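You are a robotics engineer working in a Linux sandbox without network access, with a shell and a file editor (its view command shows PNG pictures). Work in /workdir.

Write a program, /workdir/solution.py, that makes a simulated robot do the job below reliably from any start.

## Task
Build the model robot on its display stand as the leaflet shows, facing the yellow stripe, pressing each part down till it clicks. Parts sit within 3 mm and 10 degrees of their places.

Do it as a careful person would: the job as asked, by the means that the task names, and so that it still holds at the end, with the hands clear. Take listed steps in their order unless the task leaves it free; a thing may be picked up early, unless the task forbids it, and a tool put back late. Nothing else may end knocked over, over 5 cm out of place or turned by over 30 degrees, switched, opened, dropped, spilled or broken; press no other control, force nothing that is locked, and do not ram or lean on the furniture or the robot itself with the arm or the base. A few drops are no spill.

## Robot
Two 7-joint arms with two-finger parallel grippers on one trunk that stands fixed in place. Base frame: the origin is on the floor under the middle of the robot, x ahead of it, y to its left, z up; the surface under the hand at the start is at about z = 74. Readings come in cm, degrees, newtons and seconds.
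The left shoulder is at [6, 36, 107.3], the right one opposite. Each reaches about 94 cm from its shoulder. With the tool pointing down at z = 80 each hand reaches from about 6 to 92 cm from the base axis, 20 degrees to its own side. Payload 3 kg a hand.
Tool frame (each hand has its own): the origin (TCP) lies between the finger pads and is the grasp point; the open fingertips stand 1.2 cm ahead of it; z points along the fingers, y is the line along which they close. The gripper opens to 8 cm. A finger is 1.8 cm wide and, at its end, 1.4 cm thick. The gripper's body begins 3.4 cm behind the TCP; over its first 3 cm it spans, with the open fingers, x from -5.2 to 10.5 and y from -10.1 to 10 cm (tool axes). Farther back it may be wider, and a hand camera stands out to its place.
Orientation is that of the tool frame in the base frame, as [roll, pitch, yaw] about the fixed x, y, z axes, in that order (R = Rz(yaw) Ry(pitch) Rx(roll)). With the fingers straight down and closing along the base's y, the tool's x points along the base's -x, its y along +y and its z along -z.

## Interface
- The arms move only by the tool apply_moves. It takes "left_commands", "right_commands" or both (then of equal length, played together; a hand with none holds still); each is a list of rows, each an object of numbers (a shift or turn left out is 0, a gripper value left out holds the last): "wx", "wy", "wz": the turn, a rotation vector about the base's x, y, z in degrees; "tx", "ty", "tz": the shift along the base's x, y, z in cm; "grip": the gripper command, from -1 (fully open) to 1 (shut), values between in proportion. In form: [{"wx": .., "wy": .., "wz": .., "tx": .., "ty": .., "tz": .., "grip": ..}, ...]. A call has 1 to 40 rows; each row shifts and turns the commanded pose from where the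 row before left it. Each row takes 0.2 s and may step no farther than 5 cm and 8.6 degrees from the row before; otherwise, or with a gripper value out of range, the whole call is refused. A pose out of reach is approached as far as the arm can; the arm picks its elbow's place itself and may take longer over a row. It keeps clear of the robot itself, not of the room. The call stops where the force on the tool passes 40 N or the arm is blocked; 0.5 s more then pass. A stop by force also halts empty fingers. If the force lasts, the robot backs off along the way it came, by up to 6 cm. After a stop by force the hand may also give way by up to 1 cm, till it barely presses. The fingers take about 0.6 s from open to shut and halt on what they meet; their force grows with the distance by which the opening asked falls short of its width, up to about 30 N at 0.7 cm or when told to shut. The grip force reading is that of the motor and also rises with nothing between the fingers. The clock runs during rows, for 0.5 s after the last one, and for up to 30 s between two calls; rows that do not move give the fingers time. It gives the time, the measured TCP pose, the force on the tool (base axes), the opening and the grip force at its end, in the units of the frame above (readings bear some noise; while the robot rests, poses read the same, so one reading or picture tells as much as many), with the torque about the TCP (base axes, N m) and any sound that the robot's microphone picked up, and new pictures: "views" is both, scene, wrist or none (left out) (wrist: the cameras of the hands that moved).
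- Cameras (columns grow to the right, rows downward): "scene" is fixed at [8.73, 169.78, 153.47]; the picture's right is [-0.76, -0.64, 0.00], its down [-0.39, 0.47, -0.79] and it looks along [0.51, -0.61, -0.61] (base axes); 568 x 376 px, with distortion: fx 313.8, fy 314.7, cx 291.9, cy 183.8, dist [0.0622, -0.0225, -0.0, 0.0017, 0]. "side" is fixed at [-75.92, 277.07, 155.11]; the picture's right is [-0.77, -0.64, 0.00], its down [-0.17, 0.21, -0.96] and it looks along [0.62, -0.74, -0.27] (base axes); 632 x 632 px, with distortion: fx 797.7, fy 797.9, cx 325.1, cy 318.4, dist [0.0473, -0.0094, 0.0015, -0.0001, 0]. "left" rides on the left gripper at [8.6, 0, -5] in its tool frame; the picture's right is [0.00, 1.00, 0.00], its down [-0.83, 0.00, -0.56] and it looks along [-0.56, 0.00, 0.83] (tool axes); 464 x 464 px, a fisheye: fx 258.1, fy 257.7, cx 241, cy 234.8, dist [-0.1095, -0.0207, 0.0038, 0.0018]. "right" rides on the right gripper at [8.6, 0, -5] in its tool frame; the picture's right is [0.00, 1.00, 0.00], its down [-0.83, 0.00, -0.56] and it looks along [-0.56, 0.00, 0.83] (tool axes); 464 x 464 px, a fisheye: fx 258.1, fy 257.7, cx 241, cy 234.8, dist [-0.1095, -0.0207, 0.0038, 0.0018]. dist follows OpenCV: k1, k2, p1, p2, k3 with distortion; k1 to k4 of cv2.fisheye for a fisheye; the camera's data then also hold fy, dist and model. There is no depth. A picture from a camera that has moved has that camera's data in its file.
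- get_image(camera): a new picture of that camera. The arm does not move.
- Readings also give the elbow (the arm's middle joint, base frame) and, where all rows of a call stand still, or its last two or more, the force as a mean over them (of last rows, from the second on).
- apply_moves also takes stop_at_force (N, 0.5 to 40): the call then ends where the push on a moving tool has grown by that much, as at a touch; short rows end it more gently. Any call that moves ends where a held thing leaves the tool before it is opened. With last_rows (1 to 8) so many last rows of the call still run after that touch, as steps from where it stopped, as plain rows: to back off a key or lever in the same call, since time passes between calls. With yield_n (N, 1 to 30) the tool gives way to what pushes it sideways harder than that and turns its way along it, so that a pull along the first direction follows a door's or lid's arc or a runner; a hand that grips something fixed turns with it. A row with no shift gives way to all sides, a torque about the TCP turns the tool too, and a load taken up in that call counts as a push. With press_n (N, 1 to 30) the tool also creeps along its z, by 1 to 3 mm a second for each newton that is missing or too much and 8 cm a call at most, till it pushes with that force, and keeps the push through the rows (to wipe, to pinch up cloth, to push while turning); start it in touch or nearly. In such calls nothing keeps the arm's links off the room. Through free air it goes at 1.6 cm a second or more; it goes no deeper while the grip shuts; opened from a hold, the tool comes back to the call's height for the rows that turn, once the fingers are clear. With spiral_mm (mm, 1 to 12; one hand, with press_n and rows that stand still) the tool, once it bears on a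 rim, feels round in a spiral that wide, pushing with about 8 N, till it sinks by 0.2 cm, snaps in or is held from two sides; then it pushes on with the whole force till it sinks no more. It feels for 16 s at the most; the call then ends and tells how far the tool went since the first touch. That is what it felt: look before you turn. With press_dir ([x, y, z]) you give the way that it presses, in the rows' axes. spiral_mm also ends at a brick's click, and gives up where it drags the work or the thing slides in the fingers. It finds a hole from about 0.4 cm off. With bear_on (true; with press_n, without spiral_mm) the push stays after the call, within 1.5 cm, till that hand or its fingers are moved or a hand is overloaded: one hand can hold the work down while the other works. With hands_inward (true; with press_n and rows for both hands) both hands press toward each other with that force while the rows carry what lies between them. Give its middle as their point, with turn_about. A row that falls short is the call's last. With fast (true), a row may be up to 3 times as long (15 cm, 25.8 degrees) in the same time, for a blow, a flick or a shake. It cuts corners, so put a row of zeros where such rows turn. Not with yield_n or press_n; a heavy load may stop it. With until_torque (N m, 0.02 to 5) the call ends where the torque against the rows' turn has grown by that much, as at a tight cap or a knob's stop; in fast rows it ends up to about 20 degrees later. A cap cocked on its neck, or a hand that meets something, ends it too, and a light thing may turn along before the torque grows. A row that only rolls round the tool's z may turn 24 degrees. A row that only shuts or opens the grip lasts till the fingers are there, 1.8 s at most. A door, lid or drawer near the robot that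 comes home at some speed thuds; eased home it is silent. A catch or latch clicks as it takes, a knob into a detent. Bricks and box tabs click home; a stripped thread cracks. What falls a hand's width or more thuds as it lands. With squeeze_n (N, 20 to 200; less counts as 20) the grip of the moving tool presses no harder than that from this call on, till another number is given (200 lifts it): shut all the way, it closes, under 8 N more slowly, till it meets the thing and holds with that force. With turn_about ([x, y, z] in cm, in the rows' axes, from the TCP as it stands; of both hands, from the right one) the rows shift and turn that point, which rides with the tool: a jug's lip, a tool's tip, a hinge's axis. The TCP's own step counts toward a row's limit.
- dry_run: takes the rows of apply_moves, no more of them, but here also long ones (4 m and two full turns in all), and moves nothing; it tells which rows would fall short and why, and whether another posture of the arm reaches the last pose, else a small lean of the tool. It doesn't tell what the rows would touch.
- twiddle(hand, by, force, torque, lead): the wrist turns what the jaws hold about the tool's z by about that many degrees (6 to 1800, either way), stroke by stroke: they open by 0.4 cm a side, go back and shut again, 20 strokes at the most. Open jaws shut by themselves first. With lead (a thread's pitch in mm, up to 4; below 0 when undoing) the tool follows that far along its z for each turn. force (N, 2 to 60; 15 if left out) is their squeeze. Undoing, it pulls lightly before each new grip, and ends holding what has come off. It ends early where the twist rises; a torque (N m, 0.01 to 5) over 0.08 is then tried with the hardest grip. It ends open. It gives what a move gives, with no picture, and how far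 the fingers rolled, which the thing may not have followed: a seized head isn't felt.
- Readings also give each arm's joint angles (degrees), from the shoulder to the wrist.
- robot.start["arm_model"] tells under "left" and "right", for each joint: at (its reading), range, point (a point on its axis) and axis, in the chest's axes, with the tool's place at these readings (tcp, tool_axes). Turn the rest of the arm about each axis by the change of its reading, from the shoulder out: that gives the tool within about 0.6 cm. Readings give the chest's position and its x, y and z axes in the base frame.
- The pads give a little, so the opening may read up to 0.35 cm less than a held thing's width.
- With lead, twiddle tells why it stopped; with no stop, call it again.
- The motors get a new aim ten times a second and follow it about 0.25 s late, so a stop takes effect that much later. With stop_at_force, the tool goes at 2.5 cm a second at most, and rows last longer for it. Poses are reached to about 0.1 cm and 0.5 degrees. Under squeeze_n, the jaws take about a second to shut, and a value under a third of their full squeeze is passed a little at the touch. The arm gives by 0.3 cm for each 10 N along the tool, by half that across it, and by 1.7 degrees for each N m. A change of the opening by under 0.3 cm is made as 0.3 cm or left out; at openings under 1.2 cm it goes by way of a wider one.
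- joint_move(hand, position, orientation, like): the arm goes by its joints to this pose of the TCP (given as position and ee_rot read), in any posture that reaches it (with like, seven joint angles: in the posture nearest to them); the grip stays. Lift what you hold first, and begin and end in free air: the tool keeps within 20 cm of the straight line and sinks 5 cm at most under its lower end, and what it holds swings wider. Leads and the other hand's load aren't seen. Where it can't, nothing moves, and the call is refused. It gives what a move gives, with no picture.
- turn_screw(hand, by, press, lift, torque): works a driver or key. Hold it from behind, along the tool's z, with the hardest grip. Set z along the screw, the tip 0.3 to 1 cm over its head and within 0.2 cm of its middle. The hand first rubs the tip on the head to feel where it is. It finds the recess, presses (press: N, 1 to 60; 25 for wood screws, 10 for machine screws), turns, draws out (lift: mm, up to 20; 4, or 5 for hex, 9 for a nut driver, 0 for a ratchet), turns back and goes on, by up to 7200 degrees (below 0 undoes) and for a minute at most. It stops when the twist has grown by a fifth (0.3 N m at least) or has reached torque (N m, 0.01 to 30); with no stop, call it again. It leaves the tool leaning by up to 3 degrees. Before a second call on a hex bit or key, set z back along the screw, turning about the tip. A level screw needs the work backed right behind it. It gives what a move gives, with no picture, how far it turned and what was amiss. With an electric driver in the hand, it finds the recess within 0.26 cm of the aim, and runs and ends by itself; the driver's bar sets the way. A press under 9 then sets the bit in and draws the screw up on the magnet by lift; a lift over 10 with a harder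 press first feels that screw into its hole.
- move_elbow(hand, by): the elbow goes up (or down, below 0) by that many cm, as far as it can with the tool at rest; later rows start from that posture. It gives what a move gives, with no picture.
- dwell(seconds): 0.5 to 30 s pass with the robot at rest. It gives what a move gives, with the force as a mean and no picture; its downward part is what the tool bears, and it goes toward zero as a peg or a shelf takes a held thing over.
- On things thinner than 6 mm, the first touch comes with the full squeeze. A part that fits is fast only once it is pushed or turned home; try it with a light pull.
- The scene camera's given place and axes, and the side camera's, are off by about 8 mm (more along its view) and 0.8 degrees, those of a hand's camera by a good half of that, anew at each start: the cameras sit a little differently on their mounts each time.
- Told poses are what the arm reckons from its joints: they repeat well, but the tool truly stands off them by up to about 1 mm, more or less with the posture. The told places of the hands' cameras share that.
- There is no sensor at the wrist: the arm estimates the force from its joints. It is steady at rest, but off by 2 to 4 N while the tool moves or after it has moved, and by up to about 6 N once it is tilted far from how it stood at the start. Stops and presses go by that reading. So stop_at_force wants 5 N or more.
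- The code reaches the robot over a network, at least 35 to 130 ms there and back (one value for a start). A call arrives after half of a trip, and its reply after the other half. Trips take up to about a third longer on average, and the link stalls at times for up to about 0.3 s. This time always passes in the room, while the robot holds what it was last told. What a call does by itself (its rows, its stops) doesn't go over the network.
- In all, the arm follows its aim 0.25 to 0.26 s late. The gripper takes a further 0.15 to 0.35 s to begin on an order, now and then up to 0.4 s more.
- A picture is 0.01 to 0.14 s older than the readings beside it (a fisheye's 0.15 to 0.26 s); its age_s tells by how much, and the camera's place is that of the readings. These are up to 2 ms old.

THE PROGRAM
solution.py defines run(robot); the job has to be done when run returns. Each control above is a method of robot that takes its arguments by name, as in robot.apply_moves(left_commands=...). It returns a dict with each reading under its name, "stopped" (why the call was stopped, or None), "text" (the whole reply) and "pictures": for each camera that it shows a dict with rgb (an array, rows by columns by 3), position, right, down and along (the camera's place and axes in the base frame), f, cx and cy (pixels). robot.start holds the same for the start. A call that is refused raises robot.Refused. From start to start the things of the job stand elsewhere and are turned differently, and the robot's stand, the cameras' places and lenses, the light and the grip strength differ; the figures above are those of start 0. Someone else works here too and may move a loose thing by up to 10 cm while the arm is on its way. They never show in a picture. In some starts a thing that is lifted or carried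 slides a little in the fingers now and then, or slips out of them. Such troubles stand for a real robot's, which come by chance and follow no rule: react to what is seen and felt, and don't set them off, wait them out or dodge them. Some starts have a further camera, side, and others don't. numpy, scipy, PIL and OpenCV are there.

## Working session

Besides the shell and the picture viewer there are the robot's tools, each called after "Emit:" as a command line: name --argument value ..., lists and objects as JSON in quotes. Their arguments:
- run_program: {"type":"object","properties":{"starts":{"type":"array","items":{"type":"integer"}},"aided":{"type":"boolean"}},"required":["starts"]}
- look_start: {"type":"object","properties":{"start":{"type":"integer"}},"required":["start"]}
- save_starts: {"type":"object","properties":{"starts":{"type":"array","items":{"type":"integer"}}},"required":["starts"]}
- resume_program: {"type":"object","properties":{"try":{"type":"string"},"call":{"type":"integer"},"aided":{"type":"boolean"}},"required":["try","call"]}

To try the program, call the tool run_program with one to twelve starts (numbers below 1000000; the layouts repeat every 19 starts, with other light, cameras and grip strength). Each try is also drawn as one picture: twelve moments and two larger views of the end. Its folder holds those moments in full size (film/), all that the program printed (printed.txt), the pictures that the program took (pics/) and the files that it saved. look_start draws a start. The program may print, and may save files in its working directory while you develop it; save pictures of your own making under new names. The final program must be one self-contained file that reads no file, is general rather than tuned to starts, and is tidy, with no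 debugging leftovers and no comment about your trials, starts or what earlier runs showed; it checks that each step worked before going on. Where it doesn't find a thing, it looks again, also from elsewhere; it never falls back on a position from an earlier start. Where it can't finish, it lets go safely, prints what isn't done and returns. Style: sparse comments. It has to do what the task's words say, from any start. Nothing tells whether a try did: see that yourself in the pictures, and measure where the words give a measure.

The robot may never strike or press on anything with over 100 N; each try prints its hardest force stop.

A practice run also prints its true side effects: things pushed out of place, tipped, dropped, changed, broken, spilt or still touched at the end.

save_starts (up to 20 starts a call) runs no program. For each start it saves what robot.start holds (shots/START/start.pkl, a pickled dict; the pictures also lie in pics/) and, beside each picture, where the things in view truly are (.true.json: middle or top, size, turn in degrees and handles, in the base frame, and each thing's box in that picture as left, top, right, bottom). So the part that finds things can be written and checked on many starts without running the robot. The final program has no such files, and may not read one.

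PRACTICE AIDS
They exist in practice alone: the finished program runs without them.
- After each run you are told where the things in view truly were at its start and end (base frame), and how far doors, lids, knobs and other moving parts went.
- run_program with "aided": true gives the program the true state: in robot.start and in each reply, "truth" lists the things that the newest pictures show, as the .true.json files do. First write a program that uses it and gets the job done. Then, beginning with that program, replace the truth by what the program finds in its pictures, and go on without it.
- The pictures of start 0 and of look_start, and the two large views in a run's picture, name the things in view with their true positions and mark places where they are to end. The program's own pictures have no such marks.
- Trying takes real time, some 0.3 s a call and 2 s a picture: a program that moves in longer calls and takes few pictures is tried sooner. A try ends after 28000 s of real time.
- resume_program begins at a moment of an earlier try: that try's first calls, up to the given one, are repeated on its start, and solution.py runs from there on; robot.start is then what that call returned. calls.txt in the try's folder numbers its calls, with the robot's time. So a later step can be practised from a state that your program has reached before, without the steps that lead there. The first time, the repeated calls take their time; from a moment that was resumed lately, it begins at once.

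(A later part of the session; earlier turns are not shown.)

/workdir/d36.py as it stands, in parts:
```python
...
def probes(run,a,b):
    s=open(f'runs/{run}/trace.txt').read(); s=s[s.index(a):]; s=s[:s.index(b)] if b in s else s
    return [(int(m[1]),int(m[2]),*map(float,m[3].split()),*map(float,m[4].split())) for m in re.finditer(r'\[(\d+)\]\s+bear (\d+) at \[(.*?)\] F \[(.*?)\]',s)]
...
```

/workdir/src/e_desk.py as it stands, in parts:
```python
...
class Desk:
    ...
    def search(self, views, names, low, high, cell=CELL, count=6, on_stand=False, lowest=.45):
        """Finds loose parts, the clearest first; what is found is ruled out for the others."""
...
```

```bash
cd /workdir && cat src/i_job.py
```

```text
from h_push import *


# ---------------------------------------------------------------- building

class Builder:
    def __init__(self, rig):
        self.rig, self.shunned, self.surveys, self.unheard = rig, [], 0, 0
        self.desk, self.parks, views = get_bearings(rig)
        self.sort_out(views, 0)

    def planner(self, name):
        return Planner(self.rig, self.desk, name, self.parks, self.shunned)

    # moving about

    def move(self, hand, goal):
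        rig, obstacles = self.rig, self.desk.obstacles()
        hub = self.desk.mat @ shift([-5, SIDE[hand] * 26, 20]) @ DOWN
        for stops in ([], [backed(goal, 6)], [backed(rig.tool(hand), 5)], [hub], [hub, backed(goal, 6)]):
            try:
                for pose in stops + [goal]:
                    rig.travel(hand, pose, obstacles)
                return
            except NoWay:
                pass
        raise NoWay(f'the {hand} hand finds no free way')

    def park(self, hand):
        """Takes an empty hand out of the way, and its arm back to the usual posture."""
        rig = self.rig
        if apart(rig.tool(hand), self.parks[hand])[0] > 2:
            self.move(hand, self.parks[hand])
            usual, off = rig.posture(hand)
            if off > 15:
                rig.call('joint_move', hand=hand, position=rig.state[hand + '_position'],
                         orientation=rig.state[hand + '_ee_rot'], like=usual.tolist())

    def back_off(self, hand):
        self.rig.line(hand, backed(self.rig.tool(hand), BACK + .5), stop_at_force=15)

    def let_go(self, hand):
        self.rig.load[hand] = None
        self.rig.grip(hand, self.rig.width(hand) + SLACK + .1)
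        self.back_off(hand)

    # looking for things

    def sort_out(self, views, margin):
        desk = self.desk
        names = [name for name in SEATS if name not in desk.built]
        desk.search(views, names, desk.mat[:2, 3] - (15, 49 + margin), desk.mat[:2, 3] + (14.6 + margin, 49 + margin),
                    on_stand=margin > 0)

    def survey(self):
        self.surveys += 1
        views = []
        for hand in HANDS:
            self.park(OTHER[hand])
            self.rig.grip(hand, 8)
            views += overlook(self.rig, hand, self.desk.mat[:3, 3], self.desk.obstacles(), self.surveys)
        self.sort_out(views, 7)

    def look_round(self, target, distance=17):
        """Two pictures of a place from different sides, taken by an empty hand."""
        rig, views = self.rig, []
        hand = min(HANDS, key=lambda hand: (bool(rig.load[hand]), SIDE[hand] * (self.desk.mat[1, 3] / 2 - target[1])))
        if not rig.load[OTHER[hand]]:
            self.park(OTHER[hand])
        if rig.posture(hand)[1] > 40:
            self.park(hand)
        rig.grip(hand, 8)
        for _ in range(2):
            poses, sight, cost = rig.stances(hand, target, distance, (25, 40), self.desk.obstacles())
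            for view in views:
                cost += np.maximum(55 - angle(target - view.eye, sight), 0) / 8
            rig.take(hand, poses, cost, self.desk.obstacles())
            views.append(rig.look(hand))
        return views

    def locate(self, name):
        """Finds a loose part and measures its pose from close by. Gives the pictures."""
        desk = self.desk
        for attempt in range(7):
            if attempt == 4:
                desk.misses = []
            if name not in desk.parts:
                self.survey()
            if name in desk.parts:
                target = apply(desk.parts[name], SHAPES[name].middle)
                views = self.look_round(target, 17 + 2 * (attempt % 3))
                desk.review(views, target, name)
                desk.search(views, [name], target[:2] - 3, target[:2] + 3, .2, 12, True, .38 if attempt else .6)
                if name in desk.parts:
                    return views
                desk.search(views, [name], target[:2] - 12, target[:2] + 12, on_stand=True, lowest=.38)
        raise Lost(f'the {name} is nowhere to be seen')

    def find_stand(self):
        desk = self.desk
        for distance in (30, 36, 42):
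            views = self.look_round(desk.stand[:3, 3], distance)
            stand = spot_stand(views, desk.stand[:2, 3] - 12, desk.stand[:2, 3] + 12, model(desk.built))
            if stand is not None:
                stand = placed(turn(Z, heading(stand)), [*stand[:2, 3], MAT_TOP + 1.4])
                desk.stand = fit(views, model(desk.built), stand, slack=ON_MAT)
                return
        raise Lost('the model no longer stands on the mat')

    def follow_stand(self, view, hand):
        """Refits the stand's pose by the model in a picture."""
        desk, shape = self.desk, model(self.desk.built)
        bodies = [(SHAPES[self.rig.load[hand].name], self.rig.part(hand))] if self.rig.load[hand] else []
        for reaches in ((5, 3, 2, 1.5), (20, 14, 10, 7, 5, 3, 2, 1.5)):
            stand = fit([view], shape, desk.stand, reaches, bodies, ON_MAT)
            if likeness([view], shape, stand, bodies).quality > .45:
                desk.stand = stand
                return
        raise Moved('the stand is not where it was')

    def inspect(self, hand, views):
        """Refits the held part's pose in the hand; it may have slid or turned between the pads."""
        rig, load = self.rig, self.rig.load[hand]
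        shape, tool, bodies = SHAPES[load.name], rig.tool(hand), [(model(self.desk.built), self.desk.stand)]
        prior, fits = tool @ load.pose, []
        for degrees, sink in ((0, 0), (0, .5), (14, 0), (-14, 0), (0, 1.1), (30, .3), (-30, .3)):
            T = shift(-sink * Z) @ tool @ turn(Y, degrees) @ load.pose
            T = fit(views, shape, T, (9, 6, 4, 3, 2, 1.5), bodies, (.15, .2, .3, 4, 12, 4), tool)
            quality = likeness(views, shape, T, bodies).quality
            fits.append((quality - .04 * bool(fits) - min(apart(T, prior)[1] / 100, .25), quality, T))
            if fits[0][1] > .7 and alike(load.name, fits[0][2], prior, .25, 4):
                break
        _, quality, T = max(fits, key=lambda f: f[0])
        if quality < .3:
            raise Unsure(f'the {load.name} does not sit in the {hand} hand as expected')
        if alike(load.name, T, prior, .25, 4):
            T = fit(views, shape, T, (2, 1.5), bodies, (.04, .2, .04, 1, 3, 1), tool, prior)
        rig.load[hand] = load._replace(pose=inv(tool) @ T)

    # handling a part

    def seize(self, hand, name, T, grasp, width):
        """From just behind the grasp, takes hold of the part at T."""
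        rig, tool = self.rig, T @ grasp
        rig.line(hand, backed(tool, BACK - .5))
        if rig.line(hand, tool, .5, stop_at_force=10):
            rig.settle(hand, tool)
            pose, opening = inv(rig.tool(hand)) @ T, rig.grip(hand, 0)
            square = squared(name, pose, opening)
            if max(min(width, square.width) - .7, EMPTY) < opening < width + .4:
                rig.load[hand] = Load(name, inv(square.pose), opening)
                return
            rig.grip(hand, width + SLACK)
        self.shunned.append((hand, tool))
        rig.line(hand, backed(tool))
        raise Trouble(f'the {hand} hand did not get hold of the {name}')

    def fetch(self, name):
        rig, desk, shape = self.rig, self.desk, SHAPES[name]
        views = self.locate(name)
        T, planner = desk.parts[name], self.planner(name)
        pick = planner.from_rest(T)[1] or planner.askew(T)
        desk.misses.append(T)
        if not pick:
            raise Trouble(f'no grasp reaches the {name}')
        hand, grasp = pick.hand, inv(T) @ pick.tool
        self.park(OTHER[hand])
        rig.grip(hand, pick.width + SLACK)
        try:
            self.move(hand, backed(pick.tool))
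        except NoWay:
            self.shunned.append((hand, pick.tool))
            raise
        view, bodies = rig.look(hand), desk.bodies(T[:3, 3], name)
        T = fit(views + [view], shape, T, (3, 2, 1.5), bodies, (.3, .3, .1, 3, 3, 5))
        if likeness([view], shape, T, bodies).quality < .3:
            raise Trouble(f'the {name} is no longer where it was')
        self.seize(hand, name, T, grasp, pick.width)
        del desk.parts[name]
        desk.misses = []
        rig.line(hand, raised(rig.tool(hand), 3), 1., stop_at_force=15)
        self.inspect(hand, [rig.look(hand)])

    def lay(self, hand, plan):
        rig, name = self.rig, self.rig.load[hand].name
        lying = plan.tool @ rig.load[hand].pose
        self.move(hand, raised(plan.tool, 3))
        self.inspect(hand, [rig.look(hand)])
        tool = rig.tool(hand)
        lowest = min(apply(rig.part(hand), SHAPES[name].corners)[:, 2].min() - .03,
                     bottom(gripper(tool, rig.width(hand), SLACK)) - .15)
        rig.line(hand, raised(tool, MAT_TOP - lowest), .4, stop_at_force=8)
        self.let_go(hand)
        self.desk.parts[name] = lying

    def put_down(self, hand):
        """Sets a part down by touch where there is room, however it sits in the hand."""
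        rig, name = self.rig, self.rig.load[hand].name
        planner, tool = self.planner(name), rig.tool(hand)
        level = placed(tool if angle(tool[:3, 2], -Z) < 48 else DOWN, 2.5 * Z)
        tools = np.array([shift(spot) @ turn(Z, yaw) @ level for spot in planner.free_spots(hand) for yaw in range(0, 360, 30)])
        cost = planner.strain(hand, tools, np.full(len(tools), rig.width(hand)), 3) + norm(tools[:, :3, 3] - tool[:3, 3]) / 20
        rig.take(hand, raised(tools, 2 * SHAPES[name].radius - 1), cost, self.desk.obstacles())
        tool = rig.tool(hand)
        rig.line(hand, raised(tool, MAT_TOP + .2 - bottom(gripper(tool, rig.width(hand), SLACK))), .25, stop_at_force=6)
        self.desk.guess(name, rig.part(hand))
        self.let_go(hand)

    def hand_over(self, giver, plan):
        rig, taker, name = self.rig, OTHER[giver], self.rig.load[giver].name
        grasp, width = plan.next_grasp.pose, plan.next_grasp.width
        planned = rig.load[giver].pose
        self.move(giver, plan.tool)
        self.inspect(giver, [rig.look(giver)])
        if not alike(name, planned, rig.load[giver].pose, .3, 6):
            return
        rig.grip(taker, width + SLACK)
        self.move(taker, backed(rig.part(giver) @ grasp))
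        self.inspect(giver, [rig.look(giver), rig.look(taker)])
        if not alike(name, planned, rig.load[giver].pose, .4, 8):
            return
        self.seize(taker, name, rig.part(giver), grasp, width)
        self.let_go(giver)
        self.inspect(taker, [rig.look(taker), rig.look(giver)])

    # fitting a part

    def seat(self, hand, plan):
        rig, desk, name = self.rig, self.desk, self.rig.load[hand].name
        planned = rig.load[hand].pose
        turned = inv(desk.seat(name)) @ plan.tool @ planned

        def above(height, aside=0):
            return desk.seat(name) @ shift(aside + height * Z) @ turned @ inv(rig.load[hand].pose)

        def clearance(height, aside, cap):
            tools = above(height, aside).reshape(-1, 4, 4)
            return gaps(joined(boxes(SHAPES[name].bounds, tools @ planned), gripper(tools, rig.width(hand))), desk.things(), cap)

        hover = next((height for height in np.arange(4.5, 12, 1.5) if clearance(height, 0, 2.)[0] > 1.5), 4.5)
        heights = np.linspace(PEG + .9, hover, 8)[:, None]
        wide = max(lattice((0, -.4, .4), (0, -.4, .4), [0]), key=lambda by: clearance(heights, by, .6).min() - .2 * norm(by))
        self.move(hand, above(hover, wide))
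        brace = self.ready_brace(hand, name, plan.tool)
        for height, aside in ((PEG + .9, wide), (PEG + .4, 0)):
            view = rig.look(hand)
            self.inspect(hand, [view])
            self.follow_stand(view, hand)
            gap = self.height(hand)
            if not alike(name, planned, rig.load[hand].pose, .4, 8):
                rig.line(hand, raised(rig.tool(hand), max(hover - gap, .5)))
                return
            if apart(rig.tool(hand), above(gap, aside))[0] > .15:
                rig.line(hand, above(gap, aside))
            if not rig.line(hand, above(height, aside), .5, stop_at_force=10):
                raise Trouble(f'the {name} meets something on its way down')
        idle = rig.force(hand)
        heard = rig.heard
        self.find_peg(hand, above, idle)
        try:
            if rig.heard == heard:
                self.press_home(hand, idle, brace)
        finally:
            if rig.heard != heard or rig.load[hand] and self.height(hand) < ENTERED:
                desk.built += (name,)
                self.let_go(hand)
        if name not in desk.built:
            raise Trouble(f'the {name} does not go down on its peg')

    def height(self, hand):
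        """How far the held part is over its seat."""
        return self.rig.part(hand)[2, 3] - self.desk.seat(self.rig.load[hand].name)[2, 3]

    def find_peg(self, hand, above, idle):
        """Feels about over the peg with light touches till the held part sinks onto it."""
        rig, (name, pose, _) = self.rig, self.rig.load[hand]
        firm = 50 / max(lever(name), 4.5)
        for aside in PROBES:
            rig.settle(hand, above(PEG + .3, aside), pose[:3, 3], .045)
            push = Push(rig, hand, {hand: idle})
            push.bear(TOUCH, PEG + .6, .35 * firm)
            if .34 < self.height(hand) < PEG:
                push.bear(.8 * firm, PEG + .6, .35 * firm)
            height = self.height(hand)
            if -.25 < height < ENTERED and rig.heard == push.heard:
                return
            push.ease()
            if 'snap' in rig.heard[len(push.heard):]:
                return
            if height < 0 or rig.heard != push.heard:
                break
        raise Trouble(f'the {name} does not find its peg')

    def at_brace(self, brace, gap=.5):
        return raised(self.desk.stand @ brace.pose, -gap * brace.sense)

    def ready_brace(self, hand, name, tool):
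        """Where a push from this pose needs a brace, brings the other hand's shut fingers before one."""
        if name not in BRACES:
            return None
        rig, helper, planner = self.rig, OTHER[hand], self.planner(name)
        cost = planner.bracing(hand, tool[None], np.array([rig.width(hand)]))[0]
        rig.grip(helper, 0)
        for i in np.argsort(cost)[:min(np.isfinite(cost).sum(), 5)]:
            brace = planner.braces[helper].pick(i)
            try:
                self.move(helper, backed(self.at_brace(brace)))
            except NoWay:
                self.shunned.append((helper, self.at_brace(brace)))
                continue
            rig.look(helper)
            return brace
        if lever(name) > UNBRACED:
            raise NoWay(f'the {helper} hand cannot brace the model for the {name}')
        return None

    def press_home(self, hand, idle, brace):
        """From a light touch, pushes harder till something clicks."""
        rig, helper, idle = self.rig, OTHER[hand], {hand: idle}
        if brace:
            rig.line(helper, backed(self.at_brace(brace), BACK - .5))
            if not rig.line(helper, self.at_brace(brace), .4, stop_at_force=7):
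                self.shunned.append((helper, self.at_brace(brace)))
                raise Trouble(f'the {helper} hand meets something on its way to the brace')
            rig.line(helper, self.at_brace(brace, .2))
            idle[helper] = rig.force(helper)
        push = Push(rig, hand, idle)
        try:
            push.bear(FULL, .8, brace=brace)
        finally:
            push.ease()
        if brace:
            rig.line(helper, self.at_brace(brace))
            self.back_off(helper)

    def poke(self, name):
        """Presses with shut fingers on the model's top over a part's socket."""
        rig, desk = self.rig, self.desk
        high = np.r_[SEATS[name][:2], 30]
        spots = shift(high - (model(desk.built).cast(high, -Z[None])[0] - 1.8) * Z) @ turn(Z, np.arange(0, 360, 15)) @ DOWN
        planner = self.planner(name)
        cost = [planner.pressing(hand, desk.stand @ spots, np.zeros(len(spots)), 4.5) for hand in HANDS]
        if np.min(cost) == np.inf:
            return
        side, i = np.unravel_index(np.argmin(cost), np.shape(cost))
        hand = HANDS[side]
        self.park(OTHER[hand])
        rig.grip(hand, 0)
        self.move(hand, backed(desk.stand @ spots[i]))
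        brace = self.ready_brace(hand, name, desk.stand @ spots[i])
        self.follow_stand(rig.look(hand), hand)
        rig.line(hand, backed(desk.stand @ spots[i], BACK - .5))
        rig.line(hand, desk.stand @ spots[i], .3, stop_at_force=7)
        idle = np.minimum(rig.force(hand), 4)
        Push(rig, hand, {hand: idle}).bear(TOUCH, 1.5, 2.5)
        self.press_home(hand, idle, brace)
        self.back_off(hand)

    def loose(self):
        return self.rig.clicks() + self.unheard < len(self.desk.built)

    def sits(self, name):
        """Whether the part that was put on last is seen on its seat."""
        desk, shape, rest = self.desk, SHAPES[name], model(self.desk.built[:-1])
        views = self.look_round(apply(desk.seat(name), shape.middle), 19)
        desk.stand = fit(views, rest, desk.stand, (10, 7, 5, 3, 2), [(shape, desk.seat(name))], ON_MAT)
        T = fit(views, shape, raised(desk.seat(name), .15), (5, 3, 2, 1.5), [(rest, desk.stand)], (.1, .1, .2, 3, 3, 3))
        return likeness(views, shape, T, [(rest, desk.stand)]).quality > .35

    def secure(self, name):
        """If the clicks heard do not add up, looks for the part and presses on the joints that may be loose."""
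        desk = self.desk
        if self.loose() and not self.sits(name):
            desk.built = desk.built[:-1]
            desk.guess(name, desk.seat(name))
            raise Trouble(f'the {name} has come off again')
        for joint in 2 * ('waist', name) + ('green arm', 'red arm'):
            if joint in desk.built and self.loose():
                self.poke(joint)
        self.unheard = len(desk.built) - self.rig.clicks()

    # the whole job

    def advance(self, name):
        """Takes the next step that brings a part toward its seat."""
        hand = next((hand for hand in HANDS if self.rig.load[hand]), None)
        if hand is None:
            return self.fetch(name)
        self.park(OTHER[hand])
        plan = self.planner(name).from_hand(hand)
        if not plan.step:
            return self.put_down(hand)
        try:
            {'seat': self.seat, 'pass': self.hand_over, 'lay': self.lay}[plan.step](hand, plan)
        except Trouble:
            if self.rig.load[hand]:
                self.shunned.append((hand, plan.tool))
            raise

    def recover(self, name, trouble):
        """Gets the hands clear after a step that failed, and finds out what has changed."""
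        rig, desk = self.rig, self.desk
        if rig.dropped is not None and name not in desk.built and not any(rig.load.values()):
            desk.guess(name, rig.dropped)
        rig.dropped = None
        for hand in sorted(HANDS, key=lambda hand: bool(rig.load[hand])):
            body = Boxes(*(a[None] for a in rig.standing(hand)))
            if gaps(body, joined(desk.things(), rig.standing(OTHER[hand])))[0] < 1.5 or isinstance(trouble, Moved):
                if rig.load[hand]:
                    rig.line(hand, raised(rig.tool(hand), 3.5), stop_at_force=15)
                else:
                    self.back_off(hand)
        if isinstance(trouble, Moved):
            self.find_stand()
        for hand in HANDS:
            if isinstance(trouble, Unsure) and rig.load[hand]:
                self.park(OTHER[hand])
                self.put_down(hand)

    def add(self, name):
        """Gets one part from where it lies to its seat, and makes sure that it holds."""
        self.shunned, trouble = [], None
        for _ in range(30):
            try:
                if trouble:
                    self.recover(name, trouble)
                trouble = None
                if name not in self.desk.built:
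                    self.advance(name)
                if name in self.desk.built:
                    return self.secure(name)
            except Lost:
                raise
            except (Trouble, ValueError) as error:
                trouble = error
        raise Lost(f'the {name} could not be fitted ({trouble})')

    def withdraw(self):
        """Sets down whatever is still held and takes both hands clear."""
        for hand in 2 * sorted(HANDS, key=lambda hand: bool(self.rig.load[hand])):
            try:
                if self.rig.load[hand]:
                    self.put_down(hand)
                self.park(hand)
            except Trouble as trouble:
                print(f'While withdrawing: {trouble}.')


def run(robot):
    rig, builder = Rig(robot), None
    for _ in range(3):
        try:
            builder = builder or Builder(rig)
        except Trouble as trouble:
            print(f'Looking again: {trouble}.')
    if builder is None:
        print('Nothing is built: the stand and the mat could not be made out.')
        return
    try:
        for name in SEATS:
            builder.add(name)
    except Lost as trouble:
        print(f'Cannot go on: {trouble}.')
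    builder.withdraw()
    missing = [name for name in SEATS if name not in builder.desk.built]
    print('Not fitted: ' + ', '.join(missing) + '.' if missing else 'All parts are on the model.')
    if builder.unheard > 0:
        print(f'Pressed hard but not heard to click: {builder.unheard} of the joints.')
```

```bash
cd /workdir && cat dev_log.py mk.py build.py ed.py tr.sh dv.py
```

```text
import pickle,time,traceback
NAME={'green trimmed leg':'green leg','red trimmed leg':'red leg','green trimmed arm':'green arm','red trimmed arm':'red arm','green shoulder guard':'green guard','red shoulder guard':'red guard','robot waist':'waist','robot chest':'chest','robot backpack':'backpack','robot head':'head','yellow beacon':'beacon','robot shield':'shield','robot mallet':'mallet','display stand':'stand'}
np.set_printoptions(precision=2,suppress=True,linewidth=200)
class Dev: limit=2500; troubles=0; log=open('trace.txt','w'); calls=0; looks=[]; truth={}; rig=None; builder=None; states={}; likes=[]
def note(*a): print(f'[{Dev.calls}]',*a,file=Dev.log,flush=True)
def six(D): x=untwist(D); return np.r_[x[:3],np.degrees(x[3:])]
def wrap(cls,name,after=None,before=None):
    f=getattr(cls,name) if not isinstance(cls,dict) else cls[name]
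    def g(*a,**k):
        b=before(*a,**k) if before else None
        r=f(*a,**k)
        if after: after(r,b,*a,**k)
        return r
    if isinstance(cls,dict): cls[name]=g
    else: setattr(cls,name,g)
def _call(r,b,rig,control,**k):
    Dev.rig=rig; s=rig.state
    for t in s.get('truth') or (): Dev.truth[NAME.get(t['name'],t['name'])]=t
    if control=='joint_move': note('   reposture',k['hand'],round(b),'->',round(rig.posture(k['hand'])[1]))
    if s['t']>Dev.limit or Dev.troubles>10: raise SystemError('dev limit')
    if s['stopped']: note('   STOP',s['stopped'][:110])
    for line in s['text'].splitlines():
        if line.startswith('heard'): note('   ',line)
wrap(Rig,'call',_call,lambda rig,control,**k:control=='joint_move' and rig.posture(k['hand'])[1])
def _look(view,b,rig,hand):
    d=Dev.builder and getattr(Dev.builder,'desk',None)
    view.number=len(Dev.looks)
    ok,png=cv2.imencode('.png',rig.state['pictures'][hand]['rgb'])
    Dev.looks.append(dict(call=Dev.calls,hand=hand,png=png,pic={k:v for k,v in rig.state['pictures'][hand].items() if k!='rgb'},pose=view.pose,tools={h:rig.tool(h) for h in HANDS},told={h:rig.told(h) for h in HANDS},
        joints={h:rig.joints(h) for h in HANDS},widths={h:rig.width(h) for h in HANDS},load={h:rig.load[h] and tuple(rig.load[h]) for h in HANDS},truth=rig.state.get('truth'),
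        stand=d and d.stand,built=d and d.built,parts=d and dict(d.parts),mat=rig.mat,raw=rig.base[hand]@view.told@rig.fix[hand]))
wrap(Rig,'look',_look)
def _nudge(r,b,rig,shifts,count=1):
    P=Dev.push
    if count==1: Dev.rungs.append(' '.join(f"{rig.tool(h)[2,3]-Dev.tops[h]:.2f}|"+','.join(f'{c:.0f}' for c in rig.force(h)-P.idle[h]) for h in P.idle))
wrap(Rig,'nudge',_nudge)
def _b0(P,*a,**k):
    Dev.push=P; Dev.rungs=[]; Dev.tops={h:P.rig.tool(h)[2,3] for h in HANDS}
def _bear(r,b,P,n,*a,**k):
    rig,h=P.rig,P.hand; d=Dev.builder.desk; L=rig.load[h]
    at=(inv(d.seat(L.name))@rig.part(h))[:3,3] if L else (inv(d.stand)@rig.tool(h))[:3,3]
    note('   bear',round(n),'at',at,'F',(rig.force(h)-P.idle[h]).round(),rig.heard[len(P.heard):].replace('heard:',''),'n',len(Dev.rungs))
    if n>20: note('      rungs',' ; '.join(Dev.rungs))
wrap(Push,'bear',_bear,_b0)
wrap(Builder,'ready_brace',lambda r,b,B,hand,name,tool:r and note('  brace',r.sense,r.pose[:3,3],r.pose[:3,2].round(1),round(float(r.cost),1),'look',len(Dev.looks)-1,'off',round(B.rig.posture(OTHER[hand])[1])))
wrap(Builder,'recover',None,lambda B,name,t:not isinstance(t,Trouble) and note(' ERROR',''.join(traceback.format_exception(t))[-700:]))
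wrap(globals(),'likeness',lambda r,b,*a,**k:Dev.likes.append(round(float(r.quality),2)))
def _ins0(B,hand,views): Dev.likes=[]; return B.rig.load[hand].pose
def _ins(r,b,B,hand,views):
    L=B.rig.load[hand]; D=L.pose@inv(b); c=b[:3,3]
    note('   inspect',hand,[v.number for v in views],'socket',apply(D,c)-c,'rot',six(D)[3:].round(1),Dev.likes)
    for v in views: Dev.looks[v.number]['held']=(L.name,B.rig.part(hand))
wrap(Builder,'inspect',_ins,_ins0)
def _fs0(B,*a): Dev.likes=[]; return B.desk.stand
def _fs(r,b,B,view,hand):
    note('   stand',six(inv(b)@B.desk.stand)[[0,1,5]],Dev.likes,'pin',apply(view.pose@inv(Dev.looks[view.number]['raw']),B.rig.tool(hand)[:3,3])-B.rig.tool(hand)[:3,3]); Dev.looks[view.number]['stand']=B.desk.stand
wrap(Builder,'follow_stand',_fs,_fs0)
wrap(Builder,'sits',lambda r,b,B,name:note('  sits',r,Dev.likes[-1:]))
def _travel(r,b,rig,hand,goal,obstacles):
    q,off=rig.posture(hand); gap=gaps(links(rig.chain[hand],rig.joints(hand)[None]),obstacles)[0]
    if gap<.5: note('   ARM NEAR',hand,round(gap,1),'off',round(off),rig.joints(hand).round(),q.round())
wrap(Rig,'travel',_travel)
def _search(r,b,d,views,names,low,high,*a,**k):
    off={n:round(float(norm(apply(d.parts[n],SHAPES[n].middle)-Dev.truth[n]['centre'])),1) for n in names if n in d.parts and n in Dev.truth}
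    note('  search',[v.number for v in views],names[0] if len(names)==1 else len(names),'missing',[n for n in names if n not in d.parts],'best',max(Dev.likes,default=0),'off',{n:o for n,o in off.items() if o>.3 or len(names)==1},f'{time.process_time()-b:.0f}s')
def _s0(*a,**k): Dev.likes=[]; return time.process_time()
wrap(Desk,'search',_search,_s0)
wrap(Planner,'from_hand',lambda p,b,P,hand:note('  plan',hand,p.step,round(float(p.cost),1),p.step and f'tilt {angle(p.tool[:3,2],-Z):.0f}',f'{time.process_time()-b:.0f}s'),_s0)
wrap(Builder,'seize',lambda r,b,B,hand,name,T,grasp,width:note('  seized',hand,'close','xyz'[np.abs(grasp[:3,1]).argmax()],grasp[:3,3],grasp[:3,2].round(1),'w',round(float(width),2),B.rig.width(hand),'like',b),lambda *a:Dev.likes[-1:])
def _snap(B,*a):
    r=B.rig
    Dev.states[Dev.calls]=pickle.dumps(dict(desk={**vars(B.desk),'fixtures':tuple(B.desk.fixtures)},builder={k:v for k,v in vars(B).items() if k not in('rig','desk')},chain={h:vars(r.chain[h]) for h in HANDS},
        load={h:r.load[h] and tuple(r.load[h]) for h in HANDS},rig={k:v for k,v in vars(r).items() if k not in('robot','state','chain','load')},state={k:v for k,v in r.state.items() if k not in('pictures','truth')}))
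for m in('fetch','seat','hand_over','lay','poke','put_down'): wrap(Builder,m,None,_snap)
def resumed(robot,blob):
    S=pickle.loads(blob); new=lambda c,d:(o:=c.__new__(c),vars(o).update(d))[0]
    rig=new(Rig,S['rig']); rig.robot=robot; rig.state={**S['state'],**robot.start}; rig.chain={h:new(Chain,S['chain'][h]) for h in HANDS}; rig.load={h:L and Load(*L) for h,L in S['load'].items()}
    B=new(Builder,S['builder']); B.rig=rig; B.desk=new(Desk,S['desk']); B.desk.fixtures=Boxes(*B.desk.fixtures); B.desk.misses=[]; return B
class Counted:
    def __init__(s,robot): s.robot=robot
    def __getattr__(s,k):
        f=getattr(s.robot,k)
        if k in('start','Refused'): return f
        def g(*a,**kw): Dev.calls+=1; return f(*a,**kw)
        return g
def _add(B,name): Dev.builder=B; note(name.upper(),'t',round(B.rig.state['t']),'cpu',round(time.process_time()))
wrap(Builder,'add',None,_add)
wrap(Builder,'sort_out',None,lambda B,*a:setattr(Dev,'builder',B))
for m in('survey','find_stand','lay','hand_over','put_down','poke'): wrap(Builder,m,None,lambda *a,m=m:note(' ',m))
wrap(Rig,'find_way',lambda r,b,rig,hand,goal,o:r is None and note('   no way',hand,goal[:3,3],f'{time.process_time()-b:.0f}s'),lambda *a:time.process_time())
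_init=Trouble.__init__
def _trouble(self,*a):
    _init(self,*a)
    if not isinstance(self,NoWay): note(' TROUBLE',*a,Dev.likes[-3:]); Dev.troubles+=1+4*('find its peg' in a[0])
Trouble.__init__=_trouble
_run=run
def run(robot):
    Dev.t0=time.time()
    try:
        if 'RESUME' in globals():
            Dev.calls=RESUME[0]; Dev.limit+=max(robot.start['t']-1500,0); B=Dev.builder=resumed(Counted(robot),RESUME[1])
            if not hasattr(B,'unheard'): B.unheard=0; B.rig.heard='snap'*len(B.desk.built); B.rig.dropped=None; B.parks={h:shift(B.desk.mat[:3,3]+(-10,SIDE[h]*41,28))@DOWN for h in HANDS}
            for name in [n for n in SEATS if n not in B.desk.built][:RESUME[2]]: B.add(name)
            if 'experiment' in globals(): experiment(B)
            B.withdraw()
        else: _run(Counted(robot))
    except Exception as e: print('FAILED',repr(e)); isinstance(e,SystemError) or note(traceback.format_exc()[-900:])
    B=Dev.builder
    print('built',B and len(B.desk.built),'calls',Dev.calls,'pictures',len(Dev.looks),'cpu',round(time.process_time()),'min',round((time.time()-Dev.t0)/60))
    pickle.dump(dict(looks=Dev.looks,states=Dev.states,fixtures=B and tuple(B.desk.fixtures)),open('log.pkl','wb'))
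# mk.py            : dev build;   mk.py RUN CALL [parts] : dev build that resumes (prints the call to resume at)
import sys,glob,pickle,os
files=sorted(glob.glob('src/[a-z]_*.py'))+['dev_log.py']
if len(sys.argv)>1:
    S=pickle.load(open(glob.glob(f'runs/{sys.argv[1]}*')[0]+'/log.pkl','rb'))['states']; call=max(c for c in S if c<=int(sys.argv[2]))
    open('/tmp/resume.py','w').write(f'RESUME=({call},{S[call]!r},{sys.argv[3] if len(sys.argv)>3 else 13})\n'); files.append('/tmp/resume.py'); print('resume at',call)
files+=sys.argv[4:]
os.system('python3 build.py '+' '.join(files))
import re,sys,glob
files=sys.argv[1:] or sorted(glob.glob('src/[a-z]_*.py'))
out='\n\n'.join(re.sub(r'^from [a-z]_\w+ import \*\n+','',open(f).read(),flags=re.M) for f in files)
open('solution.py','w').write(out); print(len(out.splitlines()),'lines')
def sub(f,a,b):
    f=f if '.' in f else __import__('glob').glob(f'src/{f}_*.py')[0]
    s=open(f).read(); assert s.count(a)==1,(f,a,s.count(a)); open(f,'w').write(s.replace(a,b))
#!/bin/bash
# tr.sh RUN [from-regex] : compact trace (quiet lines dropped)
f=$(ls -d runs/$1* | head -1)/trace.txt
sed -n "/${2:-.}/,\$p" $f | grep -v '^  File\|^    [a-z~^{}]\|^     \|Traceback\|^<run' | python3 -c "
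import sys,re
for l in sys.stdin:
    l=re.sub(r'\s+',' ',l).replace('[ ','[').replace(' ]',']'); l=re.sub(r'(?<![0-9])0\.','.',l); l=l.replace('stopped in row','row').replace('; the commanded pose is now the measured one','')
    if '$3'=='' :
        m=re.search(r'inspect .* socket \[(.*?)\] rot \[(.*?)\] \[(.*?)\]',l)
        f=lambda s:[float(x+'0') if x.strip('-')=='.' else float(x) for x in s.replace(',',' ').split()]
        if m and max(map(abs,f(m[1])))<.12 and max(map(abs,f(m[2])))<2.5 and len(f(m[3]))==1: continue
        m=re.search(r'stand \[(.*?)\] \[(.*?)\] pin \[(.*?)\]',l)
        if m and max(map(abs,f(m[1])[:2]))<.1 and min(f(m[2]))>.7 and max(map(abs,f(m[3])))<.15: continue
        if re.search(r'heard: snap \$|hand_over|it sank',l): continue
    print(l[:150])
"
import sys,pickle,time,glob; sys.path.insert(0,'src')
from importlib import import_module
globals().update({k:v for k,v in vars(import_module(sorted(glob.glob("src/[a-z]_*.py"))[-1][4:-3])).items() if not k.startswith("__")})
from meas import sheet
np.set_printoptions(precision=2,suppress=True,linewidth=170)
NAME={'green trimmed leg':'green leg','red trimmed leg':'red leg','green trimmed arm':'green arm','red trimmed arm':'red arm','green shoulder guard':'green guard','red shoulder guard':'red guard','robot waist':'waist','robot chest':'chest','robot backpack':'backpack','robot head':'head','yellow beacon':'beacon','robot shield':'shield','robot mallet':'mallet','display stand':'stand'}
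RUNS=['011_start19','011_start21','010_start22','011_start23','011_start24','011_start25','011_start26','011_start27']
PAINT=np.uint8([(20,20,20),(128,128,128),(255,255,255),(255,140,0),(220,0,0),(0,180,0),(255,255,0),(0,220,220),(140,90,50),(40,70,160)])
def draw(v,items,size=10,px=400,gain=1.2,centre=None,lines=True):
    c=apply(items[0][1],items[0][0].middle) if centre is None else np.array(centre); o=v.eye; d=unit(c-o)
    u=np.cross(d,Z)
    if norm(u)<.3: u=-v.pose[:3,0]; u=u-d*(u@d)
    u=unit(u); w=np.cross(u,d)
    a,b=np.meshgrid((np.arange(px)+.5)/px-.5,.5-(np.arange(px)+.5)/px)
    im=v.sample(v.rgb,v.project(c+size*(a[...,None]*u+b[...,None]*w)),cv2.INTER_CUBIC)
    im=np.ascontiguousarray(np.clip(255*(np.maximum(im,0)/255)**(1/gain),0,255).astype(np.uint8))
    for sh,T in items if lines else ():
        i=sh.outline(apply(inv(T),o))[0]
        for k in i:
            P=apply(T,sh.points[k]+np.outer([-.25,.25],sh.along[k])*sh.length[k])
            Q=o+(P-o)*((c-o)@d/np.maximum((P-o)@d,.1))[:,None]-c
            q=np.c_[(Q@u/size+.5)*px,(.5-Q@w/size)*px]
            cv2.line(im,tuple(map(int,np.round(q[0]*16-8))),tuple(map(int,np.round(q[1]*16-8))),(255,0,255),1,cv2.LINE_AA,4)
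    return im
def mkview(l):
    mount=inv(l['told'])@camera_pose(l['pic'])
    return View(l['pic'],screens(inv(mount),l['width']))
def loadcal(run,tags=None):
    L,mat=pickle.load(open(f'runs/{run}/cal3.pkl','rb'))
    if tags: L=[l for l in L if NAME.get(l['tag'],l['tag']) in tags]
    for l in L:
        l['v']=mkview(l); l['v'].pose=l['T']; l['tr']={NAME.get(t['name'],t['name']):t for t in l['truth']}
    return L,mat
def looks(run): return pickle.load(open(glob.glob(f'runs/{run}*')[0]+'/log.pkl','rb'))['looks']
def lview(l):
    h=l['hand']; back=inv(l['pose'])@l['tools'][h]
    v=View({**l['pic'],'rgb':cv2.imdecode(l['png'],1)},screens(back,l['widths'][h])+screens(inv(l['pose'])@l['tools'][OTHER[h]],l['widths'][OTHER[h]])); v.pose=l['pose']; return v
def scene(l):
    items=[]
    if l.get('held'): items.append((SHAPES[l['held'][0]],l['held'][1]))
    else: items+=[(SHAPES[L[0]],l['tools'][h]@L[1]) for h,L in l['load'].items() if L]
    if l['stand'] is not None:
        items.append((model(l['built']),l['stand'])); items+=[(SHAPES[n],T) for n,T in l['parts'].items()]
    return items
class Fake:
    Refused=ValueError; start={}
    def dry_run(s,**k): return {'text':''}
def state(run,call):
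    S=pickle.load(open(glob.glob(f'runs/{run}*')[0]+'/log.pkl','rb'))['states']; call=max(c for c in S if c<=call)
    S=pickle.loads(S[call]); new=lambda c,d:(o:=c.__new__(c),vars(o).update(d))[0]
    rig=new(Rig,S['rig']); rig.robot=Fake(); rig.state=S['state']; rig.chain={h:new(Chain,S['chain'][h]) for h in HANDS}; rig.load={h:L and Load(*L) for h,L in S['load'].items()}
    B=new(Builder,S['builder']); B.rig=rig; B.desk=new(Desk,S['desk']); B.desk.fixtures=Boxes(*B.desk.fixtures); B.desk.misses=[]; return B
def why(rig,hand,goal,obstacles,n=12):
    start,chain=rig.tool(hand),rig.chain[hand]; obstacles=joined(obstacles,rig.standing(OTHER[hand]))
    print('from',start[:3,3],start[:3,2],start[:3,0],'to',goal[:3,3],goal[:3,2],goal[:3,0],'q',rig.joints(hand),chain.inverse(goal[None]),'rolls',rig.rolls(hand,start,goal))
    ways=detours(start[:3,3],goal[:3,3],SIDE[hand],4 if rig.load[hand] else 12)
    for extra,vias in list(itertools.product(rig.rolls(hand,start,goal),ways))[::5][:n]:
        poses=np.concatenate([start[None],route(start,goal,vias,extra)]); q,room=chain.inverse(poses)
        body=rig.body(hand,poses,q); gap=gaps(body,obstacles,2.); k=gap.argmin()
        each=[gaps(Boxes(body.pose[k:k+1,j:j+1],body.half[k:k+1,j:j+1]),obstacles,2.)[0] for j in range(body.pose.shape[1])]
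        print(extra,np.round(vias[1:2],1),'room',room.min().round(),room.argmin(),q[room.argmin()].round(),'gap',gap.min().round(1),k,len(gap),'box',np.argmin(each))
```

```bash
cd /workdir && cat d45.py d47.py d37.py d43.py d20.py; ls runs | tail -30
```

```text
from dv import *
B=state('020_start59',100); d=B.desk; B.shunned=[]; names=list(SEATS)[:11]+['mallet','shield']; d.parts={}; s0,m0,f0=d.stand,d.mat,d.fixtures
def pokes(spot):
    yaw,pitch,roll=lattice(np.arange(0,360,15),(-15,0,10,25,40),(-30,-15,0,15,30)).T
    tools=turn(Z,yaw)@turn(Y,pitch)@turn(X,roll)@DOWN
    edge=-np.sign(tools[:,2,:3].round(2))*(.9,1.4,1.2)
    return shift(spot)@tools@shift(-edge),np.c_[yaw,pitch,roll]
n=sys.argv[1]
for x,y in ((57,-10),(57,10),(62,0),(67,-10),(67,10),(72,-10),(72,0),(77,-10),(77,-5),(77,10)):
    D=shift([x-s0[0,3],y-s0[1,3],0]); d.stand,d.mat,d.fixtures=D@s0,D@m0,Boxes(D@f0.pose,f0.half); B.parks={h:shift(d.mat[:3,3]+(-10,SIDE[h]*41,28))@DOWN for h in HANDS}; row=f'{x} {y:3}'
    d.built=tuple(names[:names.index(n)]); P=B.planner(n); s=P.seats
    row+=f"  braced {s['left'].min():4.1f} {s['right'].min():4.1f} free"
    for h in HANDS:
        c,t=P.best_turned(P.strain,h,d.seat(n),P.grasps,P.grasps.cost+P.grasps.seat_cost,4.5); row+=f' {c.min():4.1f}({np.isfinite(c).sum()})'
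    d.built+=(n,); P=B.planner(n); high=np.r_[SEATS[n][:2],30]
    T,A=pokes(high-(model(d.built).cast(high,-Z[None])[0]-.6)*Z); row+=' poke'
    for h in HANDS:
        c=P.pressing(h,d.stand@T,np.full(len(T),-SLACK),4.5); row+=f' {c.min():4.1f}({np.isfinite(c).sum()}){A[c.argmin()]}'
    print(row)
from dv import *
B=state('020_start59',100); d=B.desk; B.shunned=[]; names=list(SEATS); s0,m0,f0=d.stand,d.mat,d.fixtures
for x,y,mx,my,yaw in ((72,-5,78.6,-19.4,-154),(72,-10,62.4,-34.2,7),(77,-5,61.4,-20,-148),(72,-10,69.6,-21.5,89)):
    D=shift([x-s0[0,3],y-s0[1,3],0]); d.stand,d.mat,d.fixtures=D@s0,D@m0,Boxes(D@f0.pose,f0.half); B.parks={h:shift(d.mat[:3,3]+(-10,SIDE[h]*41,28))@DOWN for h in HANDS}; d.built=tuple(names[:11])
    for r in rests('mallet',4)[:3]:
        d.parts={'mallet':shift([mx,my,74.8])@turn(Z,yaw)@r}; P=B.planner('shield')
        print(x,y,r[2,:3],[round(P.seats[h].min(),1) for h in HANDS],[len(P.braces[h].cost) for h in HANDS])
print(P.braces['right'].pose[:,:3,2],P.braces['right'].pose[:,2,1],P.braces['right'].cost)
B=state('020_start59',291); rig=B.rig; P=B.planner('backpack'); plan=P.from_hand('left'); print(rig.tool('left')[:3],plan.tool[:3],sep='\n')
W=rig.find_way('left',plan.tool,B.desk.obstacles()); print(W[::3,:3,3]); print(rig.load['left'])
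import re,sys,glob,collections,numpy as np
out=collections.defaultdict(list)
for f in sorted(glob.glob(f'runs/{sys.argv[1]}*/trace.txt')):
    part=None; seq=[]
    for l in open(f):
        if m:=re.match(r'\[\d+\] ([A-Z ]+) t \d',l):
            part=m[1]; seq=[]; out[part].append((f.split('start')[1].split('/')[0],seq))
        elif 'poke' in l: seq.append('poke')
        elif m:=re.search(r'bear (\d+) at \[(.*?)\] F \[(.*?)\](.*?) n ',l):
            z=float(m[2].split()[2]); n=int(m[1]); seq.append((' ' if n<5 else '>')+(f'{z*100:.0f}' if n<20 else f'[{z*100:.0f}@{float(m[3].split()[2]):.0f}{m[4].replace(" ","").replace("snap","S").replace("pop","P")}]'))
for p,v in out.items():
    if p not in sys.argv[2:]: print(p,'|'.join(f'{s}:'+''.join(q[:40]) for s,q in v))
import re,sys,glob,collections,numpy as np
np.set_printoptions(precision=2,suppress=True,linewidth=200)
out=collections.defaultdict(list)
for f in sorted(sum((glob.glob(f'runs/{p}*/trace.txt') for p in sys.argv[1:]),[])):
    for l in open(f):
        if m:=re.match(r'\[\d+\] ([A-Z ]+) t \d',l): part=m[1]; poke=False; last=None
        elif m:=re.search(r'plan (\w+) seat',l): hand=m[1][0]
        elif 'poke' in l: poke=True
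        elif (m:=re.search(r'bear (\d+) at \[(.*?)\] F \[(.*?)\](.*?) n ',l)) and not poke:
            p=np.array(m[2].split(),float); n=int(m[1])
            if n<20: last=p
            elif 'snap' in m[4] and last is not None: out[part].append((hand,last,p))
for p,v in out.items():
    A=np.array([x[1] for x in v]); B=np.array([x[2] for x in v])
    print(f'{p:12}',len(v),''.join(x[0] for x in v),'entered',A.mean(0),A.std(0),'home',B.mean(0),B.std(0))
from dv import *
L=looks(sys.argv[1]); names=['stand']+list(SEATS); last=None
print('     ',' '.join(f'{n[:6] if " " not in n else n[0]+n.split()[1][:4]:>6}' for n in names))
for k,l in enumerate(L):
    if not l['built'] or not l['truth']: continue
    tr={NAME.get(t['name'],t['name']):t for t in l['truth']}
    row=[(f"{tr[n]['centre'][2]:.1f}"+(f"/{tr[n]['tilt']}" if tr[n].get('tilt') else '') if n in tr and n in ('stand',)+l['built'] else '') for n in names]
    if last is None or any(a and a!=b for a,b in zip(row,last)):
        print(f"{l['call']:5}",' '.join(f'{a:>6}' for a in row))
    last=[a or b for a,b in zip(row,last or row)]
014_start19
015_start19
015_start20
015_start22
015_start26
016_start26
017_start26
018_start26
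019_start38
019_start39
019_start40
019_start41
019_start42
019_start43
019_start44
019_start45
019_start46
019_start47
020_start48
020_start49
020_start50
020_start51
020_start52
020_start53
020_start54
020_start55
020_start56
020_start57
020_start59
020_start60
```

```bash
cd /workdir && cat > d49.py <<'E'
import re,sys,glob,numpy as np,pickle
out=[]
for f in sorted(sum((glob.glob(f'runs/{p}*/trace.txt') for p in sys.argv[2:]),[])):
    seq=None
    for l in open(f):
        if m:=re.match(r'\[\d+\] ([A-Z ]+) t \d',l): part=m[1].lower(); seq=None
        elif m:=re.search(r'plan (\w+) seat',l): seq=[]; out.append((part,f.split('/')[1],seq))
        elif 'poke' in l: seq=None
        elif (m:=re.search(r'bear (\d+) at \[(.*?)\] F \[(.*?)\](.*?) n ',l)) and seq is not None:
            seq.append((int(m[1]),*np.array(m[2].split(),float),'snap' in m[4]))
pickle.dump(out,open('/tmp/probes.pkl','wb'))
for part,run,seq in out:
    if re.search(sys.argv[1],part) and sum(s[0]<5 for s in seq)>1: print(part,run[-2:],' '.join(('' if n<5 else '>')+(f'{x*100:.0f},{y*100:.0f}:' if n<5 else '')+f'{z*100:.0f}'+'S'*s for n,x,y,z,s in seq).replace(' >','>'))
E
python3 d49.py . 020; grep -h "STOP" runs/020*/trace.txt | sed 's/.*STOP//; s/[0-9]\+/N/g' | sort | uniq -c
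```

```text
head 48 -1,6:80 9,4:80 7,16:82 -2,20:80 -5,4:79 -4,-3:71 8,-10:70 26,8:78 -1,18:79 -9,14:78 -11,-12:77 2,-12:59>53>16S
shield 48 5,4:71 16,0:69>69 5,11:69>68 0,5:65>65 -5,1:12>8S
red arm 49 0,2:70>70 14,-1:11>1S
head 49 0,4:70 6,8:70 6,10:57>46>9S
backpack 50 4,2:96 12,1:95 -1,16:70 -6,15:83 -13,0:95 -10,-4:95 11,-6:93 6,12:72 -2,22:83 -18,14:93 -16,-2:93 3,-11:94 17,-13:93 17,4:92 11,19:85 -18,28:91 -13,0:92 -9,-12:94 11,-20:93
green arm 50 3,3:66>66 13,1:65>65 9,11:64>64 -6,13:64>65 -10,-3:8>-8S
red arm 50 -7,1:75 15,-0:16>2S
head 50 4,3:78 6,-1:79 7,8:80 -7,10:81 -15,3:78 -7,-6:65>58>13S
backpack 51 -0,3:72 5,3:71 2,14:60>51>11S
head 51 2,2:71 9,2:72 1,17:71 -6,11:74 -11,5:76 -6,-10:78 -1,-6:79 17,14:78 -2,23:76 -15,10:77 -19,-5:79 0,-12:77 20,-8:80 19,5:79 12,26:76 -6,20:73 -25,3:77 -11,-15:78 14,-15:78
head 51 3,6:70 10,4:70 -1,10:69>69 -12,12:77 -15,5:78 -4,-8:78 5,-5:79 17,12:77 4,24:70 -16,14:78 -15,-8:78 1,-18:77 17,-10:78 23,4:76 7,21:69>69 -13,23:75 -27,1:77 -12,-13:78 11,-13:78
head 51 -3,6:71 9,3:71 4,11:61>57>11S
red arm 52 -7,-5:71 17,2:11>0S
head 52 -0,5:75 13,-1:77 -2,10:80 -4,10:77 -10,0:75 -8,-5:73 -4,-10:61>51>21S
green guard 52 3,5:81 17,5:79 10,14:82 -6,6:80 -17,-2:23>25S
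head 53 -0,6:79 11,4:78 4,10:79 -12,11:76 -12,1:73 -8,-6:68>68 5,-8:71 11,16:78 -1,27:78 -15,11:78 -26,-11:79 -1,-22:78 12,-10:80 15,6:79 7,23:76 -9,22:79 -20,1:78 -13,-21:76 6,-13:69>68
head 53 -4,2:75 8,4:75 2,9:79 -6,20:79 -10,2:72 -8,-0:57>48>10S
red guard 53 -5,3:83 7,-4:80 9,13:80 -8,12:82 -14,3:81 -5,-10:81 -1,-4:80 17,11:80 -1,19:81 -13,6:83 -19,-9:84 -3,-14:82 23,-5:25>31S
shield 53 -3,2:66>65 12,4:72 2,10:70>69 -6,11:67>67 -9,1:12>25S
mallet 53 -0,-3:69>69 11,6:13>13S
backpack 55 -2,3:71 2,1:61>50>9S
head 55 7,5:69>68 8,4:73 5,19:59>57>13S
red guard 55 -0,3:80 7,3:80 4,20:79 -9,14:80 -11,5:80 -3,-6:81 5,-7:82 18,13:76 -2,25:80 -20,13:79 -14,-6:79 -8,-15:79 18,-10:72 27,4:21>8S
shield 55 -2,-1:64>64 17,5:70>70 3,14:69>68 -1,7:63>63 -8,2:16>20S
head 56 -4,-3:69>68 12,2:74 8,10:76 -0,12:76 -9,3:69>69 -6,-5:54>45>8S
mallet 56 2,3:60>60 8,4:8>8S
head 57 2,7:72 12,-3:81 8,12:74 -5,13:62>57>13S
beacon 57 -1,0:99 11,-5:105 5,14:99 -6,15:95 -10,4:94 -9,-3:98 4,-8:100 15,8:101 1,17:98 -13,16:92 -19,-3:48>40>14S
shield 57 1,-4:73 12,5:73 9,11:76 0,9:71 -12,-1:15>12S
red arm 60 -6,1:73 13,4:17>7S
      1  stopped in row N (left hand): the force on the tool changed by as much as was asked; the commanded pose now l
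     42  stopped in row N (right hand): the force on the tool changed by as much as was asked; the commanded pose now 
      1  stopped in row N (right hand): the force on the tool changed by as much as was asked; the commanded pose now l
      1  stopped in row N (right hand): the held thing left the tool; the commanded pose is now the measured one
```

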